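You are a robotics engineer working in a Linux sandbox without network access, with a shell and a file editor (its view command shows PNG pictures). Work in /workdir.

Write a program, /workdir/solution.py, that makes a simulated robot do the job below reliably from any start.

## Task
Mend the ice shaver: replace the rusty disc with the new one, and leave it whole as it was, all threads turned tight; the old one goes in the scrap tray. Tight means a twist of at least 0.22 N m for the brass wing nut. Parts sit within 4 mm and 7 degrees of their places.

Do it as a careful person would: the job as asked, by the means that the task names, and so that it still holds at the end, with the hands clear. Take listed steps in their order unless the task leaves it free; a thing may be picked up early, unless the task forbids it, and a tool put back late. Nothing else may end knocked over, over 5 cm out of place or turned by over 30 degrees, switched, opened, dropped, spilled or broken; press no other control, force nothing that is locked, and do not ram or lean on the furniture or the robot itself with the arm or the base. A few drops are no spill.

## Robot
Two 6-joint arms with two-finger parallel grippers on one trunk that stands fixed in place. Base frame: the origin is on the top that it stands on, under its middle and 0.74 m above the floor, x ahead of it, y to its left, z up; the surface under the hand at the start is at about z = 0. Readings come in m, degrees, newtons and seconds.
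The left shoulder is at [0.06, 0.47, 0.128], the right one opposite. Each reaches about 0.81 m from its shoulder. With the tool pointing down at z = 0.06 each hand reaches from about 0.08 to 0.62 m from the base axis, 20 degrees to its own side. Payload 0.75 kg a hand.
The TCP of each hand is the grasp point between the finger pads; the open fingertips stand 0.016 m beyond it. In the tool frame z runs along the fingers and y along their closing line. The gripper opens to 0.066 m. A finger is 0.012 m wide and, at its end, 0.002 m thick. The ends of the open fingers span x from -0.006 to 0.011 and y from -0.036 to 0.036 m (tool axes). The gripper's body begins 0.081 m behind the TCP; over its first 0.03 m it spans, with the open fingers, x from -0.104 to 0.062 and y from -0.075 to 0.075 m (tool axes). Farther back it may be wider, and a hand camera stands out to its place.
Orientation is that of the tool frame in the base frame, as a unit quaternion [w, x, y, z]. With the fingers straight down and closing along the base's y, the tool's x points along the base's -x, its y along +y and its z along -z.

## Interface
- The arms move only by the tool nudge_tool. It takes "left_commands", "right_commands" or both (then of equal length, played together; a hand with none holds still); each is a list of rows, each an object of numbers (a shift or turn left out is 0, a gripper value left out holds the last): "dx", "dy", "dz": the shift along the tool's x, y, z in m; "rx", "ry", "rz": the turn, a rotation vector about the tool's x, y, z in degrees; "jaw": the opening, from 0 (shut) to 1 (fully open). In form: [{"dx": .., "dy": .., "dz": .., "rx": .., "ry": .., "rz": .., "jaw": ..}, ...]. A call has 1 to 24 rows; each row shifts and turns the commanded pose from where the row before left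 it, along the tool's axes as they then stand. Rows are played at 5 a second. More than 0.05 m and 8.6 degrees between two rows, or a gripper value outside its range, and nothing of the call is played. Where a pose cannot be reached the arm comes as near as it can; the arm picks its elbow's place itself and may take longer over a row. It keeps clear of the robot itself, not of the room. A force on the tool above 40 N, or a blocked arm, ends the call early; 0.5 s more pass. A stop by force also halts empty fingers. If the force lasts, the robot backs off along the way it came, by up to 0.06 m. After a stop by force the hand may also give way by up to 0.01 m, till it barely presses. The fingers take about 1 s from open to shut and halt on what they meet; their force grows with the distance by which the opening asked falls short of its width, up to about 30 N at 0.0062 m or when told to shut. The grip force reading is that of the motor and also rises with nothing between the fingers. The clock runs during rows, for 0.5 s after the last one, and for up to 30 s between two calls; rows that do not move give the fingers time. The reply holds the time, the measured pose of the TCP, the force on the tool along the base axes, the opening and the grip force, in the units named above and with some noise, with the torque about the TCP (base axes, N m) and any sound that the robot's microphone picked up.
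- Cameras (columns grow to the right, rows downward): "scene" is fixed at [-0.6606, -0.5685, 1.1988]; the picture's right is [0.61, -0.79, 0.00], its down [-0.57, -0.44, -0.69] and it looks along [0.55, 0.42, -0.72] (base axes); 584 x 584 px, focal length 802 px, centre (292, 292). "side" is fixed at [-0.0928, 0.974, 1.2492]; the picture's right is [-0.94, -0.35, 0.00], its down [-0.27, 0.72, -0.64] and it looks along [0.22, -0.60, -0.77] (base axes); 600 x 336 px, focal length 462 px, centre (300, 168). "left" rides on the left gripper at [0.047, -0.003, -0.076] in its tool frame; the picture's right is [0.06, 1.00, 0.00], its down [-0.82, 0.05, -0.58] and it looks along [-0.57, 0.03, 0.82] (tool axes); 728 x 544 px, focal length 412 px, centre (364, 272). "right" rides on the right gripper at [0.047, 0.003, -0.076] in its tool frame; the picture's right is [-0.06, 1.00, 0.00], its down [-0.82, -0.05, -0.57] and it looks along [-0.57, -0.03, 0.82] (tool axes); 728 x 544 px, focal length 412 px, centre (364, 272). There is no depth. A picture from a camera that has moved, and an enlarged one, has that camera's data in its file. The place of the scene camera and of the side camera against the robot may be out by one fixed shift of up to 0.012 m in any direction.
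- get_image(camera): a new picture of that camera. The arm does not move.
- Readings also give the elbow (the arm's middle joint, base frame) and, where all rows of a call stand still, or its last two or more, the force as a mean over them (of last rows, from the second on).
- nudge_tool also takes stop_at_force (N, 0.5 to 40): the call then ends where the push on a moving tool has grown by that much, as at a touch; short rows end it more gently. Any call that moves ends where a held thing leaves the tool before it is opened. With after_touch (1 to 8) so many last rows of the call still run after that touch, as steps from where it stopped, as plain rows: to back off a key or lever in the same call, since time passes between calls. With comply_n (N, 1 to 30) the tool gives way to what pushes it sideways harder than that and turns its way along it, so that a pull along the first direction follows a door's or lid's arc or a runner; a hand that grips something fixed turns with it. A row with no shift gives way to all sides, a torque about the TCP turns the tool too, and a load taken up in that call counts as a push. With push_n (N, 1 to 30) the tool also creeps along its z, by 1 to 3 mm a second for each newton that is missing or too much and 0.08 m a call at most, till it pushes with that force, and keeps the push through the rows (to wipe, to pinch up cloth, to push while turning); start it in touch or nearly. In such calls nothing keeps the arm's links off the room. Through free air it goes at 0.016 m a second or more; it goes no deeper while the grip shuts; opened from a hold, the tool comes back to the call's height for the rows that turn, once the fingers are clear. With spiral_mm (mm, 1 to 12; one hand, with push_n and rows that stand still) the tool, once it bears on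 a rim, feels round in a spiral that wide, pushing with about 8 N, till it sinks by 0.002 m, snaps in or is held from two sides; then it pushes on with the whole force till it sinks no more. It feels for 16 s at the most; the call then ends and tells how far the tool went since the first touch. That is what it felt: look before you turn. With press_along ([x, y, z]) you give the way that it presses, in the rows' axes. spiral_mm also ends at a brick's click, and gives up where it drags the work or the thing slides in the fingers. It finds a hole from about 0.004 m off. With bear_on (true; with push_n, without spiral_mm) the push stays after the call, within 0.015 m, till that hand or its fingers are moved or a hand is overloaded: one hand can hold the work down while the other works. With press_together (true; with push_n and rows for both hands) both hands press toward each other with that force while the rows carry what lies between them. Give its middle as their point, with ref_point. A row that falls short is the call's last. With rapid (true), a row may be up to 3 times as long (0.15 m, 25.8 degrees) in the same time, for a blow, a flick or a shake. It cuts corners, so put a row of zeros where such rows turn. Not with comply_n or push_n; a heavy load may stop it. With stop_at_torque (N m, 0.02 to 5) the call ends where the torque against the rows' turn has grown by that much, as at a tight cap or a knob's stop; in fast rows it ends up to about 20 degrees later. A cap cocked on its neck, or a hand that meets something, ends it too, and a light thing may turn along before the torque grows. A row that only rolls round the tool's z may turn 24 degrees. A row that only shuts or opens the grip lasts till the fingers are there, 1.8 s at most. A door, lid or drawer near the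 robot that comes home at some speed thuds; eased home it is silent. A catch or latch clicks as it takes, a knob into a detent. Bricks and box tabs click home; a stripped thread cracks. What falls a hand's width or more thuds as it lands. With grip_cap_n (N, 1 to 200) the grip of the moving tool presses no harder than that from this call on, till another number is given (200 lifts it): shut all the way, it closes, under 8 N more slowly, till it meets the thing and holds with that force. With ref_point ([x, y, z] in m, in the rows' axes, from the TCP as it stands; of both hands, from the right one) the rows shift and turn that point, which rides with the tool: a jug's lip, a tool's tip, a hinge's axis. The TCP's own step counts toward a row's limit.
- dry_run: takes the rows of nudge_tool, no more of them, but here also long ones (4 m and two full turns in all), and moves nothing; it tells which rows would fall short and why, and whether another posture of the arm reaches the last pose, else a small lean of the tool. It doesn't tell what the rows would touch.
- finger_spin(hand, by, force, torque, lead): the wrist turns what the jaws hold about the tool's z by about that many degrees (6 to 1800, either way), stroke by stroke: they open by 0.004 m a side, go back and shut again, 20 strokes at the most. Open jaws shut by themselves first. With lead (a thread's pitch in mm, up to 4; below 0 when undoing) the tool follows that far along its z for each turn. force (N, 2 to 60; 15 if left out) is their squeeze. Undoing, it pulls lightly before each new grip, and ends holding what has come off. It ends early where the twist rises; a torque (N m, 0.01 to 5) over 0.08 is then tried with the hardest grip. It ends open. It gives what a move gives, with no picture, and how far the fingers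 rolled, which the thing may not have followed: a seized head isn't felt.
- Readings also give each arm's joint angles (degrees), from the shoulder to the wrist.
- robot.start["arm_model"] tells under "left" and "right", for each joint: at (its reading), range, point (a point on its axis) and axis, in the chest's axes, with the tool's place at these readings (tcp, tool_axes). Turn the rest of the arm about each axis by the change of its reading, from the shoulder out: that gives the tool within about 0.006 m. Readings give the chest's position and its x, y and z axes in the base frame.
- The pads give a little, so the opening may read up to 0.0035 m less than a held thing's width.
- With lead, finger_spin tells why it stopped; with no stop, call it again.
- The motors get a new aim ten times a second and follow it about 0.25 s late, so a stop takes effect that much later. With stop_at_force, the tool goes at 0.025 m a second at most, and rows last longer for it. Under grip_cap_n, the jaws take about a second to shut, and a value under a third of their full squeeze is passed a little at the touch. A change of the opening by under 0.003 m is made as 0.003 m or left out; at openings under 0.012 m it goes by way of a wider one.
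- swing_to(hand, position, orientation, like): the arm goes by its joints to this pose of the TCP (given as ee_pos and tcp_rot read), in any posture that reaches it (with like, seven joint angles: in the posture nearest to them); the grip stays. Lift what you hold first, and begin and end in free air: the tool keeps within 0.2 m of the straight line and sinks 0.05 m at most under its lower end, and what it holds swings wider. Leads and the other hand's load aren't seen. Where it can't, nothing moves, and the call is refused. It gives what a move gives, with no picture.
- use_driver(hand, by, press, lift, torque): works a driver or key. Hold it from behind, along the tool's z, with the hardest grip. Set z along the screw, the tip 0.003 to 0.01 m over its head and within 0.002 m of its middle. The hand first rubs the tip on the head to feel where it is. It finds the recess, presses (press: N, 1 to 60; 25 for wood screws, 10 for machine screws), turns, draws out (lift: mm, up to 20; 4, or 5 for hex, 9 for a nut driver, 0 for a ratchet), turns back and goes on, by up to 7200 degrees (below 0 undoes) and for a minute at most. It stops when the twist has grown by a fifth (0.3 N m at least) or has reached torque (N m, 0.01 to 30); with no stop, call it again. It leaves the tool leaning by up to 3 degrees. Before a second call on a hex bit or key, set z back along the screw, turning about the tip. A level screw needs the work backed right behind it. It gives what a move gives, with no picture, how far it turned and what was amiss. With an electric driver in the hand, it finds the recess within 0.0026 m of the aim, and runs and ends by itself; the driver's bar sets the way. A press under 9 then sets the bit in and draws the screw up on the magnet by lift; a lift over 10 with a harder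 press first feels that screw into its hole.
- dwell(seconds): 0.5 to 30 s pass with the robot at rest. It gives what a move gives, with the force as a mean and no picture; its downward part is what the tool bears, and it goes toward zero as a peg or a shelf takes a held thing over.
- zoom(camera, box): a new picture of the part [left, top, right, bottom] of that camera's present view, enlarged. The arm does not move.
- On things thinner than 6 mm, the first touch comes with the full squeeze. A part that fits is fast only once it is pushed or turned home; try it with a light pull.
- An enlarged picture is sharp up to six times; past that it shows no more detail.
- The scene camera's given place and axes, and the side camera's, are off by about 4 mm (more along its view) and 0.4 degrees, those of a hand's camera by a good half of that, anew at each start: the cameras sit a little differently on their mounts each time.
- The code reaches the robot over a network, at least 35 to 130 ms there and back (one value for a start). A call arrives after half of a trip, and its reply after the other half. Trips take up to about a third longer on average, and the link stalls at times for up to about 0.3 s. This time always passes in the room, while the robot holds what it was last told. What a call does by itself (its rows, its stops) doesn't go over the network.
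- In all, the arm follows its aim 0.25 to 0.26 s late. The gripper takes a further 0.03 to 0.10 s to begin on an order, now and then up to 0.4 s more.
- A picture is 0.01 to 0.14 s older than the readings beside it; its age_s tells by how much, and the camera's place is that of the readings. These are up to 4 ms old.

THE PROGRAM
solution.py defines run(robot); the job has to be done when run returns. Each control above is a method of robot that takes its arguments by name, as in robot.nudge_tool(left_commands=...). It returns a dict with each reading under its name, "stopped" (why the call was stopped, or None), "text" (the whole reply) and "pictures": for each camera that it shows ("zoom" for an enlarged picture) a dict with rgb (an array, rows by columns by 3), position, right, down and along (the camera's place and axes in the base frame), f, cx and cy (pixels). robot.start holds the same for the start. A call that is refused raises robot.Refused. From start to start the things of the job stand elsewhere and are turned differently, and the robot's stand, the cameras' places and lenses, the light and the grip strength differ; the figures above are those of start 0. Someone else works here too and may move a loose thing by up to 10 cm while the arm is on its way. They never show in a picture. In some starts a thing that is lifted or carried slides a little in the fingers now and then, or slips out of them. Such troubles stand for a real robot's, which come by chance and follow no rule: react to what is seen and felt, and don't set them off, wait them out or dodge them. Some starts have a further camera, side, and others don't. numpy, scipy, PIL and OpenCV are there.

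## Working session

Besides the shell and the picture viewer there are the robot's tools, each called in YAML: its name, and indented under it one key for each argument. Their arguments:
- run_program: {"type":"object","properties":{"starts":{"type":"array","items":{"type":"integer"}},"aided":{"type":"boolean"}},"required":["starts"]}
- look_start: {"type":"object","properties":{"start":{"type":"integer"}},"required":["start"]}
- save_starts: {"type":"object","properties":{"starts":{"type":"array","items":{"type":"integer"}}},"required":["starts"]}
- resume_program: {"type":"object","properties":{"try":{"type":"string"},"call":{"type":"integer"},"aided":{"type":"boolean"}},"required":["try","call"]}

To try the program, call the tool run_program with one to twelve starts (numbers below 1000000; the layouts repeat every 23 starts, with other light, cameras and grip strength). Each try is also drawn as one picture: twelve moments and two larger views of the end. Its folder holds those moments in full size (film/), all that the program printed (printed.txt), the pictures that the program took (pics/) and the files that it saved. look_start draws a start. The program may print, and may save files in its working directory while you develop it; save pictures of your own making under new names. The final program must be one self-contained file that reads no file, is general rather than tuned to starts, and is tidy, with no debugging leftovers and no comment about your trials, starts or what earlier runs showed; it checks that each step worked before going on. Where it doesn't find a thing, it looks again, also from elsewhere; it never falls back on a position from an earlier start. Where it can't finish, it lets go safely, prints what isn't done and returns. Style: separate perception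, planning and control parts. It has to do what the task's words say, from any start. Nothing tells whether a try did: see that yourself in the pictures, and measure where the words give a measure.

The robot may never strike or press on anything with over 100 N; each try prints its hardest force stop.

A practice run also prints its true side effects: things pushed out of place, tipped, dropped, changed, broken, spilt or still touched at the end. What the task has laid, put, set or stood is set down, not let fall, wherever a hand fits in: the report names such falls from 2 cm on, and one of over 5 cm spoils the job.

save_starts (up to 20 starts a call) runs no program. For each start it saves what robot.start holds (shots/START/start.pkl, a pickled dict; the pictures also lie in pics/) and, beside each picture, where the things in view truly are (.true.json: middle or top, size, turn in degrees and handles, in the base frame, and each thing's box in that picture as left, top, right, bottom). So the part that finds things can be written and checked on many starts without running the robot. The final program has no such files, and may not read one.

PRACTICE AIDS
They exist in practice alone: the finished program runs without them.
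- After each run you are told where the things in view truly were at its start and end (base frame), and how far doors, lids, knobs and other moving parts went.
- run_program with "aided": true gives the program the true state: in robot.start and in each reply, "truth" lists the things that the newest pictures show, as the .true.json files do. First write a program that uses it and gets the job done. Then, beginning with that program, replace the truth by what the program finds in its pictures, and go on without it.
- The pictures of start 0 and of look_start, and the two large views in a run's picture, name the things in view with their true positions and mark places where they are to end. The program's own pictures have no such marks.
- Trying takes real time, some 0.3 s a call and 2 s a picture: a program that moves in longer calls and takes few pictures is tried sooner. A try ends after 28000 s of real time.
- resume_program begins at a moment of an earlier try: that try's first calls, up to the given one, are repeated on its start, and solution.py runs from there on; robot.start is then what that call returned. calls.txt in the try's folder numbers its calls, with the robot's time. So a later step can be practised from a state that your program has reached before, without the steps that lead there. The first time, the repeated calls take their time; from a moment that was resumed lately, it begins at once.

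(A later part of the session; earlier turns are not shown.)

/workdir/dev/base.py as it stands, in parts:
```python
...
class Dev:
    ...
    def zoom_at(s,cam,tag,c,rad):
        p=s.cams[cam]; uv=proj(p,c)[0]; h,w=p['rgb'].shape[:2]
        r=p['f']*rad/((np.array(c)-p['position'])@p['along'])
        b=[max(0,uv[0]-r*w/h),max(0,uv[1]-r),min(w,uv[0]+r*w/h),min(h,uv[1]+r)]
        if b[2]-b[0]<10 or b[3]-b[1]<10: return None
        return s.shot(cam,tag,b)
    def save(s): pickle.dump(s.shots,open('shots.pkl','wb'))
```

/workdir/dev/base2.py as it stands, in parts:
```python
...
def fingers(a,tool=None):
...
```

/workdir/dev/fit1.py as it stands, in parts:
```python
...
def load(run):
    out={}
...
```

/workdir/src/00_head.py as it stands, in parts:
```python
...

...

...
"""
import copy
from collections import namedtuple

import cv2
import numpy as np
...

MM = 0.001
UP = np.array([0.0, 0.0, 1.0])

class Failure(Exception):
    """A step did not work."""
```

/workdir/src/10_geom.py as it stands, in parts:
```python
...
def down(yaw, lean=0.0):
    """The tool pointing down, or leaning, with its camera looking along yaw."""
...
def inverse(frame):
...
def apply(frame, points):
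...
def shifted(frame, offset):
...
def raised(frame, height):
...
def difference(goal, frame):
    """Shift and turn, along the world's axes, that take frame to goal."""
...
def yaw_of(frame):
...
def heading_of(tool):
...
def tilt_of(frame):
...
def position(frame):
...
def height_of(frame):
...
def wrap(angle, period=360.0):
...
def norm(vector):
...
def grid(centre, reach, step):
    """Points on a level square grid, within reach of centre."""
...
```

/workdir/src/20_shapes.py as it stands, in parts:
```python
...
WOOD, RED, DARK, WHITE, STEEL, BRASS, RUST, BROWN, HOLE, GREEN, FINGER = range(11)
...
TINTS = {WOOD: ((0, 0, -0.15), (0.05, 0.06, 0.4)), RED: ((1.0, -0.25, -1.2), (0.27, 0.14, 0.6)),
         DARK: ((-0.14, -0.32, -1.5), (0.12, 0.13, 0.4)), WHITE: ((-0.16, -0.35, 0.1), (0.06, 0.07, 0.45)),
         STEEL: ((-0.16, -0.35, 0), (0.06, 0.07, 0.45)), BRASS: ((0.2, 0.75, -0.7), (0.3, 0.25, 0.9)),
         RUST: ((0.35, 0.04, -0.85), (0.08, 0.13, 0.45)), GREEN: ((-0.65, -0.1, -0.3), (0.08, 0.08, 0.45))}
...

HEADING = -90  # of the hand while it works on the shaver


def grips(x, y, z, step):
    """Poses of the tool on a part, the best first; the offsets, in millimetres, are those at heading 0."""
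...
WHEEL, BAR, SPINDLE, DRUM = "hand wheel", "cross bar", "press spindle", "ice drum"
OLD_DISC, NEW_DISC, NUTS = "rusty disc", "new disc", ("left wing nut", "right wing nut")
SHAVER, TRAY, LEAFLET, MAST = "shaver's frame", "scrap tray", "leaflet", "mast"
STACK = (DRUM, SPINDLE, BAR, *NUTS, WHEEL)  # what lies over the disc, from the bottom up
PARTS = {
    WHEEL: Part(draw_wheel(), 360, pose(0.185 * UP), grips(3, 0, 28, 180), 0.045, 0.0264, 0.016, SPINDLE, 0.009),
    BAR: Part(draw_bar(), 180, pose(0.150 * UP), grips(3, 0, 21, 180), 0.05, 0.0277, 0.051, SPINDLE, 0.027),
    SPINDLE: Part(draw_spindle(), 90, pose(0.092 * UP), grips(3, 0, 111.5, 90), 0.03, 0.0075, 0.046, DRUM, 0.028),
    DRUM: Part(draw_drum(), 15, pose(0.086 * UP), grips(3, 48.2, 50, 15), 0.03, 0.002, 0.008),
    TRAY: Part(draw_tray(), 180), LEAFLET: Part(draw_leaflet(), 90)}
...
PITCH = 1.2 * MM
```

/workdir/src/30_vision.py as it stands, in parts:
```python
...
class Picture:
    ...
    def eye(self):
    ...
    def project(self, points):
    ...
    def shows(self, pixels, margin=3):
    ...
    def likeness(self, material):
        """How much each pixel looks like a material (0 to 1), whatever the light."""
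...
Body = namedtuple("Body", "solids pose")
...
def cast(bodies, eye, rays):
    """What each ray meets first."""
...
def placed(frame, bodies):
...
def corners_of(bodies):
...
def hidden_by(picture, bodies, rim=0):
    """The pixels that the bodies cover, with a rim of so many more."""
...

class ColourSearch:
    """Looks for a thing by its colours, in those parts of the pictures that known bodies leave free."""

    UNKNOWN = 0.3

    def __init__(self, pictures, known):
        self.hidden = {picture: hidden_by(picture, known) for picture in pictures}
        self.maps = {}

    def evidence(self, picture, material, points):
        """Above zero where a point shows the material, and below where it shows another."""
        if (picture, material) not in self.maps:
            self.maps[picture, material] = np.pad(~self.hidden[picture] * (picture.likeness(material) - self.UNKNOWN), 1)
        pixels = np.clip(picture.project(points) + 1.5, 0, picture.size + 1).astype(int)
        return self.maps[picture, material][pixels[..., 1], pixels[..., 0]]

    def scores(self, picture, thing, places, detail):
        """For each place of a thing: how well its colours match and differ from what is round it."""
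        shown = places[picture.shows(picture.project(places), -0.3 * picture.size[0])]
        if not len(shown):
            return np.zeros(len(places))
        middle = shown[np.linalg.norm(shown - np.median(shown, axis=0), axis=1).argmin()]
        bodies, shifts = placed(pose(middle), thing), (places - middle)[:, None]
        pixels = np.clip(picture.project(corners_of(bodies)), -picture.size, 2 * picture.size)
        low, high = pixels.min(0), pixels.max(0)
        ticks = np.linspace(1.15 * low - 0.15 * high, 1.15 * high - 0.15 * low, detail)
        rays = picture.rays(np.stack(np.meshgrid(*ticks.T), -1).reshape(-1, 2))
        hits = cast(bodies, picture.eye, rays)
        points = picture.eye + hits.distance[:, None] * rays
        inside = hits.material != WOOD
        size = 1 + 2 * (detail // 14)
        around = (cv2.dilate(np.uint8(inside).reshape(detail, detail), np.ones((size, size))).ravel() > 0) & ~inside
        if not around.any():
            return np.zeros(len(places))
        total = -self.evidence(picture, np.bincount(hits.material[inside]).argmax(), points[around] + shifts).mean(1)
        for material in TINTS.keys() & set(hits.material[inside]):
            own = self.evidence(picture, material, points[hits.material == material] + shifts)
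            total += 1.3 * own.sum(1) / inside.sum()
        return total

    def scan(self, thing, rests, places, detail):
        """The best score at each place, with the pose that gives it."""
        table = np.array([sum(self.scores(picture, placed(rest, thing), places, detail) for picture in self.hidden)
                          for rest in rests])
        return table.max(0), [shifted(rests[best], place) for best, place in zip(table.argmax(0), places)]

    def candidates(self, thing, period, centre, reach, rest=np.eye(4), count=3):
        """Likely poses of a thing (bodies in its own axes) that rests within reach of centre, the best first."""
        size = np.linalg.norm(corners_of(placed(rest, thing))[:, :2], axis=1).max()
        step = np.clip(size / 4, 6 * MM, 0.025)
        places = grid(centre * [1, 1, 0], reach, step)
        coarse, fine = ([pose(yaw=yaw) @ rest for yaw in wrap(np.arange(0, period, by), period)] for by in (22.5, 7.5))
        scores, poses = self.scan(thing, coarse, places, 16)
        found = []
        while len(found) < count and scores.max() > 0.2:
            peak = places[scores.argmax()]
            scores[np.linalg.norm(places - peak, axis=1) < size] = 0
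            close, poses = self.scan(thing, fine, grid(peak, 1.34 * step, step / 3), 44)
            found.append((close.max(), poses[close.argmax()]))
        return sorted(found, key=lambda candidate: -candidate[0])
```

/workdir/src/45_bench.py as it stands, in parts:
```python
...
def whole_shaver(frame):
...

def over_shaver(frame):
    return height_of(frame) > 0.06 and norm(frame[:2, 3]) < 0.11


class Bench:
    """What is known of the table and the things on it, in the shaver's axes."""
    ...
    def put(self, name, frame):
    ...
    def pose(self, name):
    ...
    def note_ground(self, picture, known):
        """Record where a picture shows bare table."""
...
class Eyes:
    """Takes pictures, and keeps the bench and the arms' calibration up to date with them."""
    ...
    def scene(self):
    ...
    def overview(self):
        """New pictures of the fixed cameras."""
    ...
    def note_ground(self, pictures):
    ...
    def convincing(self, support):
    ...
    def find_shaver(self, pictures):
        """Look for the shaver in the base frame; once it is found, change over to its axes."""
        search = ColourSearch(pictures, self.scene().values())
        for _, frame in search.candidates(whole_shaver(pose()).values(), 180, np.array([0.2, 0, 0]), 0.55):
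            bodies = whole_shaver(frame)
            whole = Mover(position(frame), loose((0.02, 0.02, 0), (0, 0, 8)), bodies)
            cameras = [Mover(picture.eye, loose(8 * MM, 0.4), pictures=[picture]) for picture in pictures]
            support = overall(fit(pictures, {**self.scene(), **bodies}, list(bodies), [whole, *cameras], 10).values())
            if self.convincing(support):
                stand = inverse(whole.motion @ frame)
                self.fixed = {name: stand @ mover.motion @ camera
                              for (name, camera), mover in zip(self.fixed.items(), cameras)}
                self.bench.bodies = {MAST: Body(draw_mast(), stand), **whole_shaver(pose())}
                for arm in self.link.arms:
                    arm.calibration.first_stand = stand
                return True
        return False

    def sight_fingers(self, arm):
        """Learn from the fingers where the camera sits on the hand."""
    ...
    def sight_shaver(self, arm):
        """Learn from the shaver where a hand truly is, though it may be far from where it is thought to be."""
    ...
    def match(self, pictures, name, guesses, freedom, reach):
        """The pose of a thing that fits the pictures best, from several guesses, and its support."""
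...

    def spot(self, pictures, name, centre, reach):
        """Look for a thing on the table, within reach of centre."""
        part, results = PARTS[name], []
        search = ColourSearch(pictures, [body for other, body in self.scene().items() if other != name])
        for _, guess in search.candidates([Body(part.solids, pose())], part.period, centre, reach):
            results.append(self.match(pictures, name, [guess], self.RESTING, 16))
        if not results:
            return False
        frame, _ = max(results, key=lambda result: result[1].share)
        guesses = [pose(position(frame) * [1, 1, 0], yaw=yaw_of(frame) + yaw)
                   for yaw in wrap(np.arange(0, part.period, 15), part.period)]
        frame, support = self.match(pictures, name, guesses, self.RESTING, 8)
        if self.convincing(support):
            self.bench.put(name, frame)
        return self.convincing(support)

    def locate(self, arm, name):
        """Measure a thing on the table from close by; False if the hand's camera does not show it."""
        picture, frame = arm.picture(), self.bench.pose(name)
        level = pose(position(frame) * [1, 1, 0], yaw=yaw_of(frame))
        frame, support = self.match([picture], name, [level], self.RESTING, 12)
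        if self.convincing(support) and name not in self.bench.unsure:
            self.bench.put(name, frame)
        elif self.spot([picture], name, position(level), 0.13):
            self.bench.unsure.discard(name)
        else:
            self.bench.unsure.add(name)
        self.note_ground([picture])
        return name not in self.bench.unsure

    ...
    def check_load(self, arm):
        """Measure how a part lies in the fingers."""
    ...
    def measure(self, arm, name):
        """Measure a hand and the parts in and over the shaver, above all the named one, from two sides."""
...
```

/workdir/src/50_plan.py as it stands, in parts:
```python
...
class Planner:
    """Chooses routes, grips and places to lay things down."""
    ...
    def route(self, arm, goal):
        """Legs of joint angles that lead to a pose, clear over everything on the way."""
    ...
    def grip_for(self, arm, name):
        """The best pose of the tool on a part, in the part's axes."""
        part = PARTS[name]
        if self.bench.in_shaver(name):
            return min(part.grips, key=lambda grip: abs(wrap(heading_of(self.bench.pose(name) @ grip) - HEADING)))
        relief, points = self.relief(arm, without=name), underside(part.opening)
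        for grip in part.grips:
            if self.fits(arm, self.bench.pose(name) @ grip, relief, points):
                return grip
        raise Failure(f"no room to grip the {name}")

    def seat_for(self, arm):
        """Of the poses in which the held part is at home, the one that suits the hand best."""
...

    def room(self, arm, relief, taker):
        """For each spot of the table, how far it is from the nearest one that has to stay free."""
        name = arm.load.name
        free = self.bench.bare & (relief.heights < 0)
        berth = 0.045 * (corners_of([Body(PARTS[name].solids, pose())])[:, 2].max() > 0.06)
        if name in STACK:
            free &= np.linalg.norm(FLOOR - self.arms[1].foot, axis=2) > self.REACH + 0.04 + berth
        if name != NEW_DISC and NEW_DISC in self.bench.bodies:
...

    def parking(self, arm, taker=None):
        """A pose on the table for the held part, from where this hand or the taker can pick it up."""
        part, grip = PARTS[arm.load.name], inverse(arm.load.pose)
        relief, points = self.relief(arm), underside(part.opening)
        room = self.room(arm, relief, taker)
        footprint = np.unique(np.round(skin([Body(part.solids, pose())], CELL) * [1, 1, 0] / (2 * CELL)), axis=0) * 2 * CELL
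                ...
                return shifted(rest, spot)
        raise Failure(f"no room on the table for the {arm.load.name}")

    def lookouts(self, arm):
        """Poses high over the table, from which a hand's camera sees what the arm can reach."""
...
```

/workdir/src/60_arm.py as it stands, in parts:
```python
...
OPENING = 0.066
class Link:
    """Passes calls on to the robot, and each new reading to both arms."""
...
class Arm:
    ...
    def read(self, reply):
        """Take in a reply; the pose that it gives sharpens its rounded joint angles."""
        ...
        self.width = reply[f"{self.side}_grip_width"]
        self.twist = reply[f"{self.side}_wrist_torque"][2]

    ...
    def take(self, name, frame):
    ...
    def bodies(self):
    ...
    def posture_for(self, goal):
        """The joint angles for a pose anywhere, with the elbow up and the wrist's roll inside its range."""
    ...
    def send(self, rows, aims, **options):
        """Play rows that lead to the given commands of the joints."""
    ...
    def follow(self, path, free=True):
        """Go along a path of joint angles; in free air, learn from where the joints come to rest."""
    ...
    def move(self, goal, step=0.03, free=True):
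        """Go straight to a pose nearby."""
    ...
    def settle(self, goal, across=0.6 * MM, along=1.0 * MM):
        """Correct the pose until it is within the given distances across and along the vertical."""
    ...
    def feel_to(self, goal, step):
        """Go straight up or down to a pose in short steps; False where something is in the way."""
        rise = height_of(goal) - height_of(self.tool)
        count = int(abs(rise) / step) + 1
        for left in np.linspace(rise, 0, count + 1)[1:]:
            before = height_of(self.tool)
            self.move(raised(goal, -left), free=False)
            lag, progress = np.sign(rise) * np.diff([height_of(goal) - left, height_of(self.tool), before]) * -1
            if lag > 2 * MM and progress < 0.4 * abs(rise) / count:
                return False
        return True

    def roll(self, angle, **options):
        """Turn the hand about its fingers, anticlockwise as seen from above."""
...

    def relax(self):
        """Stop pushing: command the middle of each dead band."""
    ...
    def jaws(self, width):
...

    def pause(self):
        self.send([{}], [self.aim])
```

```bash
cd /workdir; python3 - <<'E'
p='src/60_arm.py'; s=open(p).read()
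a=s.index("        rise = height_of(goal) - height_of(self.tool)"); b=s.index("    def roll(")
s=s[:a]+'''        rise = height_of(goal) - height_of(self.tool)
        way, count = np.sign(rise), int(abs(rise) / step) + 1
        for left in np.linspace(rise, 0, count + 1)[1:]:
            before, waypoint = height_of(self.tool), raised(goal, -left)
            self.move(waypoint, free=False)
            lag, progress = way * (height_of(waypoint) - height_of(self.tool)), way * (height_of(self.tool) - before)
            if lag > 2 * MM and progress < 0.4 * abs(rise) / count:
                return False
        return True

'''+s[b:]
s=s.replace('''self.twist = reply[f"{self.side}_wrist_torque"][2]''','''self.twist = -reading[:3, 2] @ reply[f"{self.side}_wrist_torque"]''')
s=s.replace('''    def pause(self):
        self.send([{}], [self.aim])
''','''    def steady_twist(self):
        """The torque against a clockwise turn, as the mean of a few readings."""
        readings = [self.twist]
        for _ in range(3):
            self.send([{}], [self.aim])
            readings.append(self.twist)
        return float(np.mean(readings))
''')
open(p,'w').write(s)

p='src/30_vision.py'; s=open(p).read()
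a=s.index('class ColourSearch')
s=s[:a]+'''class ColourSearch:
    """Looks for a thing by its colours, in the part of a picture that known bodies leave free."""

    def __init__(self, picture, known):
        self.picture, self.free = picture, ~hidden_by(picture, known)
        self.maps = {}

    def evidence(self, material, points):
        """Above zero where a point shows the material, below where it shows another, zero where it is hidden."""
        if material not in self.maps:
            self.maps[material] = np.pad(self.free * (self.picture.likeness(material) - 0.3), 1)
        pixels = np.clip(self.picture.project(points) + 1.5, 0, self.picture.size + 1).astype(int)
        return self.maps[material][pixels[..., 1], pixels[..., 0]]

    def scores(self, bodies, shifts, detail):
        """For each shift of the bodies: how well their colours match and differ from what is round them."""
        picture = self.picture
        pixels = np.clip(picture.project(corners_of(bodies)), -picture.size, 2 * picture.size)
        low, high = pixels.min(0), pixels.max(0)
        ticks = np.linspace(1.15 * low - 0.15 * high, 1.15 * high - 0.15 * low, detail)
        rays = picture.rays(np.stack(np.meshgrid(*ticks.T), -1).reshape(-1, 2))
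        hits = cast(bodies, picture.eye, rays)
        points = picture.eye + hits.distance[:, None] * rays
        inside = hits.material != WOOD
        size = 1 + 2 * (detail // 14)
        around = (cv2.dilate(np.uint8(inside).reshape(detail, detail), np.ones((size, size))).ravel() > 0) & ~inside
        if not around.any():
            return np.zeros(len(shifts))
        total = -self.evidence(np.bincount(hits.material[inside]).argmax(), points[around] + shifts[:, None]).mean(1)
        for material in TINTS.keys() & set(hits.material[inside]):
            own = self.evidence(material, points[hits.material == material] + shifts[:, None])
            total += 1.3 * own.sum(1) / inside.sum()
        return total

    def scan(self, thing, rests, places, detail):
        """The best score at each place, with the pose that gives it."""
        middle = places[np.linalg.norm(places - np.median(places, axis=0), axis=1).argmin()]
        table = np.array([self.scores(placed(shifted(rest, middle), thing), places - middle, detail) for rest in rests])
        return table.max(0), [shifted(rests[best], place) for best, place in zip(table.argmax(0), places)]

    def candidates(self, thing, period, centre, reach, rest=np.eye(4)):
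        """Up to three likely poses of a thing (bodies in its own axes) within reach of centre, the best first."""
        size = np.linalg.norm(corners_of(placed(rest, thing))[:, :2], axis=1).max()
        step = np.clip(size / 4, 6 * MM, 0.02)
        places = grid(centre * [1, 1, 0], reach, step)
        places = places[self.picture.shows(self.picture.project(places), -0.1 * self.picture.size[0])]
        found = []
        if len(places):
            coarse, fine = ([pose(yaw=yaw) @ rest for yaw in wrap(np.arange(0, period, by), period)] for by in (22.5, 7.5))
            scores, _ = self.scan(thing, coarse, places, 16)
            while len(found) < 3 and scores.max() > 0.2:
                peak = places[scores.argmax()]
                scores[np.linalg.norm(places - peak, axis=1) < size] = 0
                close, poses = self.scan(thing, fine, grid(peak, 1.34 * step, step / 3), 44)
                found.append((close.max(), poses[close.argmax()]))
        return [frame for _, frame in sorted(found, key=lambda candidate: -candidate[0])]
'''
open(p,'w').write(s)

p='src/45_bench.py'; s=open(p).read()
s=s.replace('''        search = ColourSearch(pictures, self.scene().values())
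        for _, frame in search.candidates(whole_shaver(pose()).values(), 180, np.array([0.2, 0, 0]), 0.55):
''','''        searches = (ColourSearch(picture, self.scene().values()) for picture in pictures)
        for frame in (frame for search in searches
                      for frame in search.candidates(whole_shaver(pose()).values(), 180, np.array([0.2, 0, 0]), 0.55)):
''')
a=s.index('    def spot('); b=s.index('    def locate(')
s=s[:a]+'''    def spot(self, picture, name, centre, reach):
        """Look for a thing on the table, within reach of centre."""
        part = PARTS[name]
        search = ColourSearch(picture, [body for other, body in self.scene().items() if other != name])
        guesses = search.candidates([Body(part.solids, pose())], part.period, centre, reach)
        if not guesses:
            return False
        frame, _ = self.match([picture], name, guesses, self.RESTING, 12)
        guesses = [pose(yaw=yaw) for yaw in wrap(np.arange(0, part.period, 15), part.period)]
        frame, support = self.match([picture], name, [levelled(frame) @ guess for guess in guesses], self.RESTING, 8)
        if self.convincing(support):
            self.bench.put(name, frame)
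        return self.convincing(support)

'''+s[b:]
s=s.replace('''        picture, frame = arm.picture(), self.bench.pose(name)
        level = pose(position(frame) * [1, 1, 0], yaw=yaw_of(frame))
''','''        picture, level = arm.picture(), levelled(self.bench.pose(name))
''').replace("self.spot([picture], name,","self.spot(picture, name,")
s=s.replace('''def over_shaver(''','''def levelled(frame):
    """The pose of a thing if it stood on the table."""
    return pose(position(frame) * [1, 1, 0], yaw=yaw_of(frame))


def over_shaver(''')
open(p,'w').write(s)

p='src/50_plan.py'; s=open(p).read()
s=s.replace('''            return min(part.grips, key=lambda grip: abs(wrap(heading_of(self.bench.pose(name) @ grip) - HEADING)))
''','''            best = np.mean(STROKE) if name in NUTS else HEADING
            return min(part.grips, key=lambda grip: abs(wrap(heading_of(self.bench.pose(name) @ grip) - best)))
''')
s=s.replace('''    def room(self, arm, relief, taker):''','''    def meeting(self, name, seat):
        """A part's seat, moved to where its loose mate now stands."""
        mate = self.bench.bodies[PARTS[name].mate]
        top = apply(mate.pose, corners_of([Body(mate.solids, pose())])[:, 2].max() * UP)
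        return pose(top * [1, 1, 0], yaw=wrap(yaw_of(mate.pose), 90) if name == WHEEL else 0) @ seat

    def room(self, arm, relief):''').replace("self.room(arm, relief, taker)","self.room(arm, relief)")
open(p,'w').write(s)
p='src/20_shapes.py'; s=open(p).read()
s=s.replace('''HEADING = -90  # of the hand while it works on the shaver
''','''HEADING = -90  # of the hand while it works on the shaver
STROKE = (-135, 45)  # the headings between which it turns a nut
''')
open(p,'w').write(s)
E
cat > src/70_worker.py <<'E'


class Worker:
    """The handling of parts: each skill looks before it acts, and checks what it did."""

    HOVER, CLOSE = 0.09, 0.03
    FEELERS = np.array([(0, 0, 0), (0, 0, 0), (0, 1, 0), (0, -1, 0), (1, 0, 0), (-1, 0, 0)]) * 0.8 * MM

    def __init__(self, bench, eyes, planner):
        self.bench, self.eyes, self.planner = bench, eyes, planner

    def travel(self, arm, goal):
        if norm((goal - arm.tool)[:2, 3]) > 0.1:
            arm.anchor = np.eye(4)
        for leg in self.planner.route(arm, goal):
            arm.follow(leg)
        if arm.load and not self.holds(arm, arm.load.name):
            raise Failure(f"the {arm.load.name} has slipped out")

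    def tour(self, arm):
        """Pause where the hand is, and then at each lookout that it can get to."""
        yield
        for lookout in self.planner.lookouts(arm):
            try:
                self.travel(arm, lookout)
            except Failure:
                continue
            yield

    def leads(self, arm, name):
        """Pause each time the bench has a likely place for a thing."""
        if name in self.bench.bodies:
            yield
        for _ in self.tour(arm):
            for picture in [arm.picture(), *self.eyes.overview()]:
                if self.eyes.spot(picture, name, arm.foot, 0.6):
                    self.bench.unsure.add(name)
                    yield
                    break

    def find(self, arm, name, view):
        """Measure a thing on the table from the pose that view() gives; search for it if it is not there."""
        for _ in self.leads(arm, name):
            self.travel(arm, view())
            if self.eyes.locate(arm, name):
                return
        raise Failure(f"the {name} is not to be found")

    def look(self, arm, name):
        if self.bench.in_shaver(name):
            self.eyes.measure(arm, name)
        elif not self.eyes.locate(arm, name):
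            raise Failure(f"the {name} is not where it was")

    @staticmethod
    def holds(arm, name):
        return abs(arm.width - PARTS[name].width) < 4 * MM

    def straddle(self, arm, name):
        """Bring the open fingers round a part."""
        def over(height):
            return raised(self.bench.pose(name) @ self.planner.grip_for(arm, name), height)

        arm.jaws(PARTS[name].opening)
        if not self.bench.in_shaver(name):
            self.find(arm, name, lambda: over(self.HOVER))
        for _ in range(4):
            self.travel(arm, over(self.CLOSE))
            self.look(arm, name)
            goal = over(0)
            miss = difference(raised(goal, self.CLOSE), arm.tool)
            if norm(miss[:2]) < 0.01 and norm(miss[3:]) < 15:
                arm.settle(raised(goal, self.CLOSE - 4 * MM), across=1.2 * MM, along=2 * MM)
                if not arm.feel_to(raised(goal, 2 * MM), 8 * MM):
                    raise Failure(f"the fingers met something at the {name}")
                return arm.settle(goal)
        raise Failure(f"the {name} does not stay in its place")

    def close_on(self, arm, name):
        arm.jaws(0)
        if not self.holds(arm, name):
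            raise Failure(f"the fingers did not close on the {name} as they should")

    def lift(self, arm, name):
        """Lift the gripped part clear, and see how it lies in the fingers."""
        in_shaver = self.bench.in_shaver(name)
        arm.take(name, self.bench.bodies.pop(name).pose)
        if in_shaver:
            rise = height_of(PARTS[name].home) + PARTS[name].entry + 0.012 - height_of(arm.carried)
            if not arm.feel_to(raised(arm.tool, rise), 7 * MM):
                self.release(arm)
                raise Failure(f"the {name} sticks")
            self.eyes.measure(arm, name)
        else:
            arm.move(raised(arm.tool, 0.05), step=0.012)
            self.eyes.check_load(arm)

    def pick(self, arm, name):
        self.straddle(arm, name)
        self.close_on(arm, name)
        self.lift(arm, name)

    def release(self, arm):
        """Let go of a part that has come to rest, and draw the hand up."""
        name = arm.load.name
        arm.relax()
        self.bench.put(name, arm.carried)
        arm.load = None
        arm.jaws(PARTS[name].opening)
        arm.move(raised(arm.tool, 0.045), step=0.009)

    def lay_down(self, arm, place):
        """Lower the held part until it touches down at a place, and let go."""
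        name = arm.load.name
        arm.move(raised(place, 0.012) @ inverse(arm.load.pose), step=0.012)
        arm.settle(raised(place, 0.008) @ inverse(arm.load.pose), across=2 * MM, along=2 * MM)
        touched = not arm.feel_to(raised(place, -0.012) @ inverse(arm.load.pose), 2.5 * MM)
        if not touched or height_of(arm.carried) > height_of(place) + 5 * MM:
            raise Failure(f"the {name} did not touch down where it should")
        self.release(arm)
        self.look(arm, name)

    def park(self, arm, taker=None):
        """Lay the held part on a free spot of the table."""
        for _ in self.tour(arm):
            self.eyes.check_load(arm)
            place = self.planner.parking(arm, taker)
            if place is not None:
                self.travel(arm, raised(place, 0.05) @ inverse(arm.load.pose))
                self.eyes.check_load(arm)
                return self.lay_down(arm, place)
        raise Failure(f"no room on the table for the {arm.load.name}")

    def lower_in(self, arm, seat, top, bottom):
        """Line the held part up at one height over a seat, and ease it down to another."""
        name = arm.load.name

        def tool(height, feeler):
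            return shifted(raised(seat, height), feeler) @ inverse(arm.load.pose)

        for feeler in self.FEELERS:
            arm.settle(tool(top, feeler))
            self.eyes.measure(arm, name)
            arm.settle(tool(top, feeler), across=0.4 * MM)
            arm.feel_to(tool(bottom or -6 * MM, feeler), 2 * MM)
            arm.relax()
            height = height_of(self.eyes.measure(arm, name)) - height_of(seat)
            if height < bottom + (3 * MM if bottom else 1.5 * MM):
                return
            arm.move(raised(arm.tool, top - height), step=5 * MM, free=False)
        raise Failure(f"the {name} does not go in")

    def insert(self, arm):
        """Put the held part in its place in the shaver."""
        name = arm.load.name
        part, seat = PARTS[name], self.planner.seat_for(arm)
        self.travel(arm, raised(seat, part.entry + 0.02) @ inverse(arm.load.pose))
        self.eyes.measure(arm, name)
        if part.mate:
            self.lower_in(arm, self.planner.meeting(name, seat), part.entry + 3 * MM, part.gate)
        self.lower_in(arm, seat, part.gate or part.entry + 3 * MM, 0)
        self.release(arm)
        self.eyes.measure(arm, name)


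class NutDriver:
    """Turns the wing nuts, half a turn at a stroke."""

    PLAY = 22  # a nut lags by this much, until its wings bear on the fingers
    TIGHT = 0.36  # N m; well above the 0.22 asked for, as the reading is rough

    def __init__(self, worker, arm):
        self.worker, self.arm = worker, arm
        self.bench, self.eyes = worker.bench, worker.eyes

    def rise(self, name):
        """How far a nut stands above its seat."""
        return height_of(self.bench.pose(name)) - height_of(PARTS[name].home)

    def on_stud(self, name, rise, heading):
        """The pose of the tool on a nut."""
        return raised(PARTS[name].home, rise) @ pose(yaw=heading - HEADING) @ PARTS[name].grips[0]

    def turn(self, name, angle, **options):
        """Turn the gripped nut, and keep track of where that takes it."""
        arm, start = self.arm, self.arm.joints[5]
        try:
            arm.roll(angle, **options)
        finally:
            rise = max(0.0, self.rise(name) + PITCH * (arm.joints[5] - start) / 360)
            yaw = heading_of(arm.tool) - HEADING - np.sign(angle) * self.PLAY
            self.bench.put(name, raised(PARTS[name].home, rise) @ pose(yaw=yaw))

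    def wind_back(self, name, heading, look):
        """Open the fingers and bring them to where the next stroke begins."""
        arm = self.arm
        arm.relax()
        arm.jaws(PARTS[name].opening)
        arm.roll(heading - heading_of(arm.tool))
        if look:
            self.eyes.measure(arm, name)
        arm.settle(self.on_stud(name, self.rise(name), heading))

    def yields(self):
        """Whether the gripped nut follows a light pull."""
        arm, before = self.arm, height_of(self.arm.tool)
        arm.relax()
        arm.move(raised(arm.tool, 2.5 * MM), free=False)
        return height_of(arm.tool) > before + 1.5 * MM

    def unscrew(self, name):
        """Take a nut off its stud; it stays in the fingers."""
        arm = self.arm
        self.worker.straddle(arm, name)
        for stroke in range(24):
            self.worker.close_on(arm, name)
            self.turn(name, STROKE[1] - heading_of(arm.tool))
            if self.rise(name) > PARTS[name].entry - 1.5 * MM and self.yields():
                return self.worker.lift(arm, name)
            self.wind_back(name, STROKE[0], look=stroke % 4 == 0)
        raise Failure(f"the {name} does not come off")

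    def start_thread(self):
        """Set the held nut on its stud and turn it until the thread has caught."""
        arm, name = self.arm, self.arm.load.name
        entry = PARTS[name].entry

        def tool(rise, feeler):
            upright = self.on_stud(name, rise, STROKE[1])
            return shifted(upright, position(raised(PARTS[name].home, rise) - upright @ arm.load.pose) + feeler)

        self.worker.travel(arm, tool(entry + 0.02, 0))
        self.eyes.measure(arm, name)
        for feeler in self.worker.FEELERS:
            arm.settle(tool(entry + 3 * MM, feeler))
            self.eyes.measure(arm, name)
            self.worker.check_grip(arm)
            arm.settle(tool(entry + 3 * MM, feeler), across=0.4 * MM)
            arm.feel_to(tool(entry - 8 * MM, feeler), 1.5 * MM)
            arm.roll(STROKE[0] - STROKE[1], stop_at_torque=self.TIGHT)
            frame = arm.carried
            if not self.yields():
                self.bench.put(name, frame)
                arm.load = None
                return self.turn(name, -1)
            arm.move(raised(arm.tool, 5 * MM))
            arm.roll(STROKE[1] - STROKE[0])
        raise Failure(f"the thread of the {name} does not catch")

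    def fast_stroke(self, name):
        """One stroke while the nut runs free; False if it met resistance."""
        self.worker.close_on(self.arm, name)
        try:
            self.turn(name, STROKE[0] - heading_of(self.arm.tool), stop_at_torque=self.TIGHT)
        except Stopped:
            return False
        return True

    def slow_stroke(self, name):
        """One stroke in small steps; True once the nut is tight."""
        arm = self.arm
        arm.roll(6)
        arm.roll(-6)
        idle = arm.steady_twist()
        self.worker.close_on(arm, name)
        while heading_of(arm.tool) > STROKE[0]:
            self.turn(name, -4 if arm.twist - idle > 0.12 else -10)
            if arm.twist - idle > self.TIGHT and arm.steady_twist() - idle > self.TIGHT:
                return True
        return False

    def screw_down(self, name):
        """With the fingers round a nut on its stud, turn it until it is tight."""
        arm, free = self.arm, True
        for stroke in range(24):
            self.wind_back(name, STROKE[1], look=stroke % 4 == 0 or self.rise(name) < 1.5 * PITCH)
            if free and self.rise(name) > 0.9 * PITCH:
                free = self.fast_stroke(name)
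            elif self.slow_stroke(name):
                arm.take(name, self.bench.bodies.pop(name).pose)
                self.worker.release(arm)
                return self.eyes.measure(arm, name)
        raise Failure(f"the {name} does not get tight")
E
cat > src/80_job.py <<'E'


# =============================================================================
# The job
# =============================================================================

def views(*rows):
    return [pose(row[:3], down(*row[3:])) for row in rows]


# Poses from which each hand sees the shaver: x, y, z, heading and lean.
VIEWS = {"left": views((0.03, 0.13, 0.31, -80, 0), (0.10, 0.06, 0.28, -130, 0), (-0.03, 0.10, 0.29, -40, 0),
                       (0.12, 0.0, 0.27, -180, 0), (0.03, 0.17, 0.20, -100, 10), (0.0, 0.04, 0.29, -90, 0)),
         "right": views((0.16, -0.25, 0.27, 90, 0), (0.10, -0.18, 0.26, 115, 10), (0.02, -0.22, 0.22, 90, 30),
                        (0.17, -0.15, 0.16, 135, 35))}
WATCH, = views((0.16, -0.30, 0.25, 118, 30))


class Job:
    """The steps of the job.  Each can be begun again from whatever state a failure has left."""

    TRIES = 5

    def __init__(self, robot):
        self.link, self.bench = Link(robot), Bench()
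        self.left, self.right = self.link.arms
        self.eyes, self.planner = Eyes(self.link, self.bench), Planner(self.bench, self.link.arms)
        self.worker = Worker(self.bench, self.eyes, self.planner)
        self.driver = NutDriver(self.worker, self.left)

    def steps(self):
        steps = [("find the shaver", self.find_shaver), ("calibrate the hands", self.calibrate),
                 ("look over the table", self.survey)]
        steps += [(f"take off the {name}", partial(self.take_off, name)) for name in (*reversed(STACK), OLD_DISC)]
        steps += [(f"put the {OLD_DISC} in the {TRAY}", self.scrap)]
        steps += [(f"fit the {name}", partial(self.fasten if name in NUTS else self.put_on, name))
                  for name in (NEW_DISC, *STACK)]
        return steps + [("check the shaver", self.check)]

    def find_shaver(self):
        for _ in self.worker.tour(self.left):
            pictures = self.eyes.overview()
            if self.eyes.find_shaver(pictures):
                for name, centre in ((LEAFLET, (0.3, 0.2, 0)), (TRAY, self.right.foot)):
                    any(self.eyes.spot(picture, name, np.array(centre), 0.55) for picture in self.eyes.overview())
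                return
        raise Failure("the shaver is not to be found")

    def calibrate(self):
        self.worker.travel(self.right, WATCH)
        for arm in self.left, self.right:
            self.worker.travel(arm, VIEWS[arm.side][0])
            for width in (0.03, OPENING):
                arm.jaws(width)
                self.eyes.sight_fingers(arm)
            self.eyes.sight_shaver(arm)
            for view in VIEWS[arm.side][1:]:
                self.worker.travel(arm, view)
                self.eyes.sight_shaver(arm)
            if len(arm.calibration.sightings) < 3:
                raise Failure(f"the {arm.side} hand does not see the shaver")
            self.worker.travel(arm, WATCH if arm is self.right else VIEWS[arm.side][0])

    def watch(self):
        """Have the right hand's camera watch the shaver."""
        if not self.eyes.watcher:
            self.worker.travel(self.right, WATCH)
            self.right.jaws(OPENING)
            if self.eyes.sight_shaver(self.right):
                self.eyes.watcher = self.right

    def survey(self):
        """Find the new disc, and where the table is free."""
        self.eyes.note_ground(self.eyes.overview())
        for count, _ in enumerate(self.worker.tour(self.left)):
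            picture = self.left.picture()
            for name in {LEAFLET, NEW_DISC} - self.bench.bodies.keys():
                self.eyes.spot(picture, name, self.left.foot, 0.6)
            self.eyes.note_ground([picture])
            if count >= 4 and {LEAFLET, NEW_DISC} <= self.bench.bodies.keys():
                break
        if NEW_DISC not in self.bench.bodies:
            raise Failure(f"the {NEW_DISC} is not to be found")

    def take_off(self, name):
        self.watch()
        if self.bench.in_shaver(name):
            self.driver.unscrew(name) if name in NUTS else self.worker.pick(self.left, name)
        if self.left.load:
            self.worker.park(self.left, taker=self.right if name == OLD_DISC else None)

    def scrap(self):
        arm, worker = self.right, self.worker

        def over_tray(height):
            tray = levelled(self.bench.pose(TRAY))
            places = [raised(tray, height) @ pose(yaw=yaw) for yaw in (0, 180)]
            return min(places, key=lambda place: abs(arm.posture_for(place @ inverse(arm.load.pose))[5]))

        self.eyes.watcher = None
        worker.travel(self.left, next(self.planner.lookouts(self.left)))
        if not arm.load:
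            worker.find(arm, TRAY, lambda: pose(position(self.bench.pose(TRAY)) + [0, -0.05, 0.16], down(90)))
            worker.pick(arm, OLD_DISC)
        worker.find(arm, TRAY, lambda: over_tray(0.04) @ inverse(arm.load.pose))
        self.eyes.check_load(arm)
        arm.settle(over_tray(0.035) @ inverse(arm.load.pose), across=2 * MM, along=3 * MM)
        worker.lay_down(arm, over_tray(3 * MM))

    def seated(self, name):
        """Whether a part, as last measured, is at home in the shaver."""
        if not self.bench.in_shaver(name):
            return False
        part, frame = PARTS[name], self.bench.pose(name)
        miss = difference(frame, part.home)
        askew = name not in NUTS and abs(wrap(yaw_of(frame), min(part.period, 90))) > 6 and name != DRUM
        return norm(miss[:2]) < 3.3 * MM and abs(miss[2]) < 1.5 * MM and tilt_of(frame) < 3 and not askew

    def put_on(self, name):
        self.watch()
        if not self.left.load:
            self.worker.pick(self.left, name)
        self.worker.insert(self.left)
        if not self.seated(name):
            raise Failure(f"the {name} does not sit right")

    def fasten(self, name):
        self.watch()
        if self.bench.in_shaver(name):
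            self.worker.straddle(self.left, name)
        else:
            if not self.left.load:
                self.worker.pick(self.left, name)
            self.driver.start_thread()
        self.driver.screw_down(name)
        if not self.seated(name):
            self.driver.unscrew(name)
            raise Failure(f"the {name} jammed before it was down")

    def check(self):
        self.worker.travel(self.left, VIEWS["left"][0])
        self.eyes.measure(self.left, WHEEL)
        amiss = [name for name in (NEW_DISC, *STACK) if not self.seated(name)]
        if amiss:
            raise Failure(f"out of place: {', '.join(amiss)}")

    def back_off(self):
        """After a failure: stop pushing, take note of a lost part, and draw the working hands up."""
        for arm in self.link.arms:
            if arm is not self.eyes.watcher:
                self.worker.back_off(arm)

    def attempt(self, step):
        for _ in range(self.TRIES):
            try:
                step()
                return True
            except Failure as failure:
                print(f"    {failure}")
                self.back_off()
        return False

    def give_up(self):
        """Lay down whatever the hands hold."""
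        for arm in self.link.arms:
            self.attempt(lambda: arm.load and self.worker.park(arm))

    def do(self):
        steps = self.steps()
        for index, (title, step) in enumerate(steps):
            print(title)
            if not self.attempt(step):
                self.give_up()
                print("Not done: " + "; ".join(title for title, _ in steps[index:]))
                return
        print("Done.")


def run(robot):
    Job(robot).do()
E
python3 - <<'E'
p='/workdir/src/70_worker.py'; s=open(p).read()
s=s.replace('''

class NutDriver:''','''
    def check_grip(self, arm):
        """Where the held part has slid too far in the fingers to be fitted, lay it down."""
        name = arm.load.name
        offset, tilt = norm(arm.load.pose[:2, 3]), 180 - tilt_of(arm.load.pose)
        if tilt > 12 or name in NUTS and (offset > 1.5 * MM or tilt > 4):
            self.park(arm)
            raise Failure(f"the {name} lay askew in the fingers")

    def back_off(self, arm):
        """Stop pushing, take note of a part that has slipped out, and draw the hand up."""
        arm.relax()
        if arm.load and not self.holds(arm, arm.load.name):
            name, frame = arm.load.name, arm.carried
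            arm.load = None
            self.bench.put(name, PARTS[name].home if over_shaver(frame) else levelled(frame))
            self.bench.unsure.add(name)
        if not arm.load and arm.width < 0.03:
            arm.jaws(arm.width + 0.025)
        if height_of(arm.tool) < 0.25:
            arm.feel_to(raised(arm.tool, 0.04), 0.01)


class NutDriver:''')
open(p,'w').write(s)
p='/workdir/src/50_plan.py'; s=open(p).read()
s=s.replace('''        raise Failure(f"no room on the table for the {arm.load.name}")
''','''        return None
''').replace("from where this hand or the taker can pick it up.","from where this hand or the taker can pick it up, or None.")
open(p,'w').write(s)
p='/workdir/src/00_head.py'; s=open(p).read()
s=s.replace("from collections import namedtuple\n","from collections import namedtuple\nfrom functools import partial\n")
open(p,'w').write(s)
E
ls runs/015_start3/pics | head -5; head -20 runs/015_start3/calls.txt | cut -c1-200
```

```text
347_left.json
347_left.png
348_left.json
348_left.png
349_zoom.json
1 3.4 s nudge_tool
2 4.2 s nudge_tool
3 4.9 s nudge_tool
4 5.0 s get_image
5 6.2 s nudge_tool
6 6.9 s nudge_tool
7 7.0 s get_image
8 8.2 s nudge_tool
9 8.2 s get_image
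10 10.9 s nudge_tool
11 10.9 s get_image
12 14.8 s nudge_tool
13 14.8 s get_image
14 17.5 s nudge_tool
15 17.5 s get_image
16 19.4 s nudge_tool
17 21.0 s nudge_tool
18 21.0 s get_image
19 23.0 s nudge_tool
20 26.4 s nudge_tool
```

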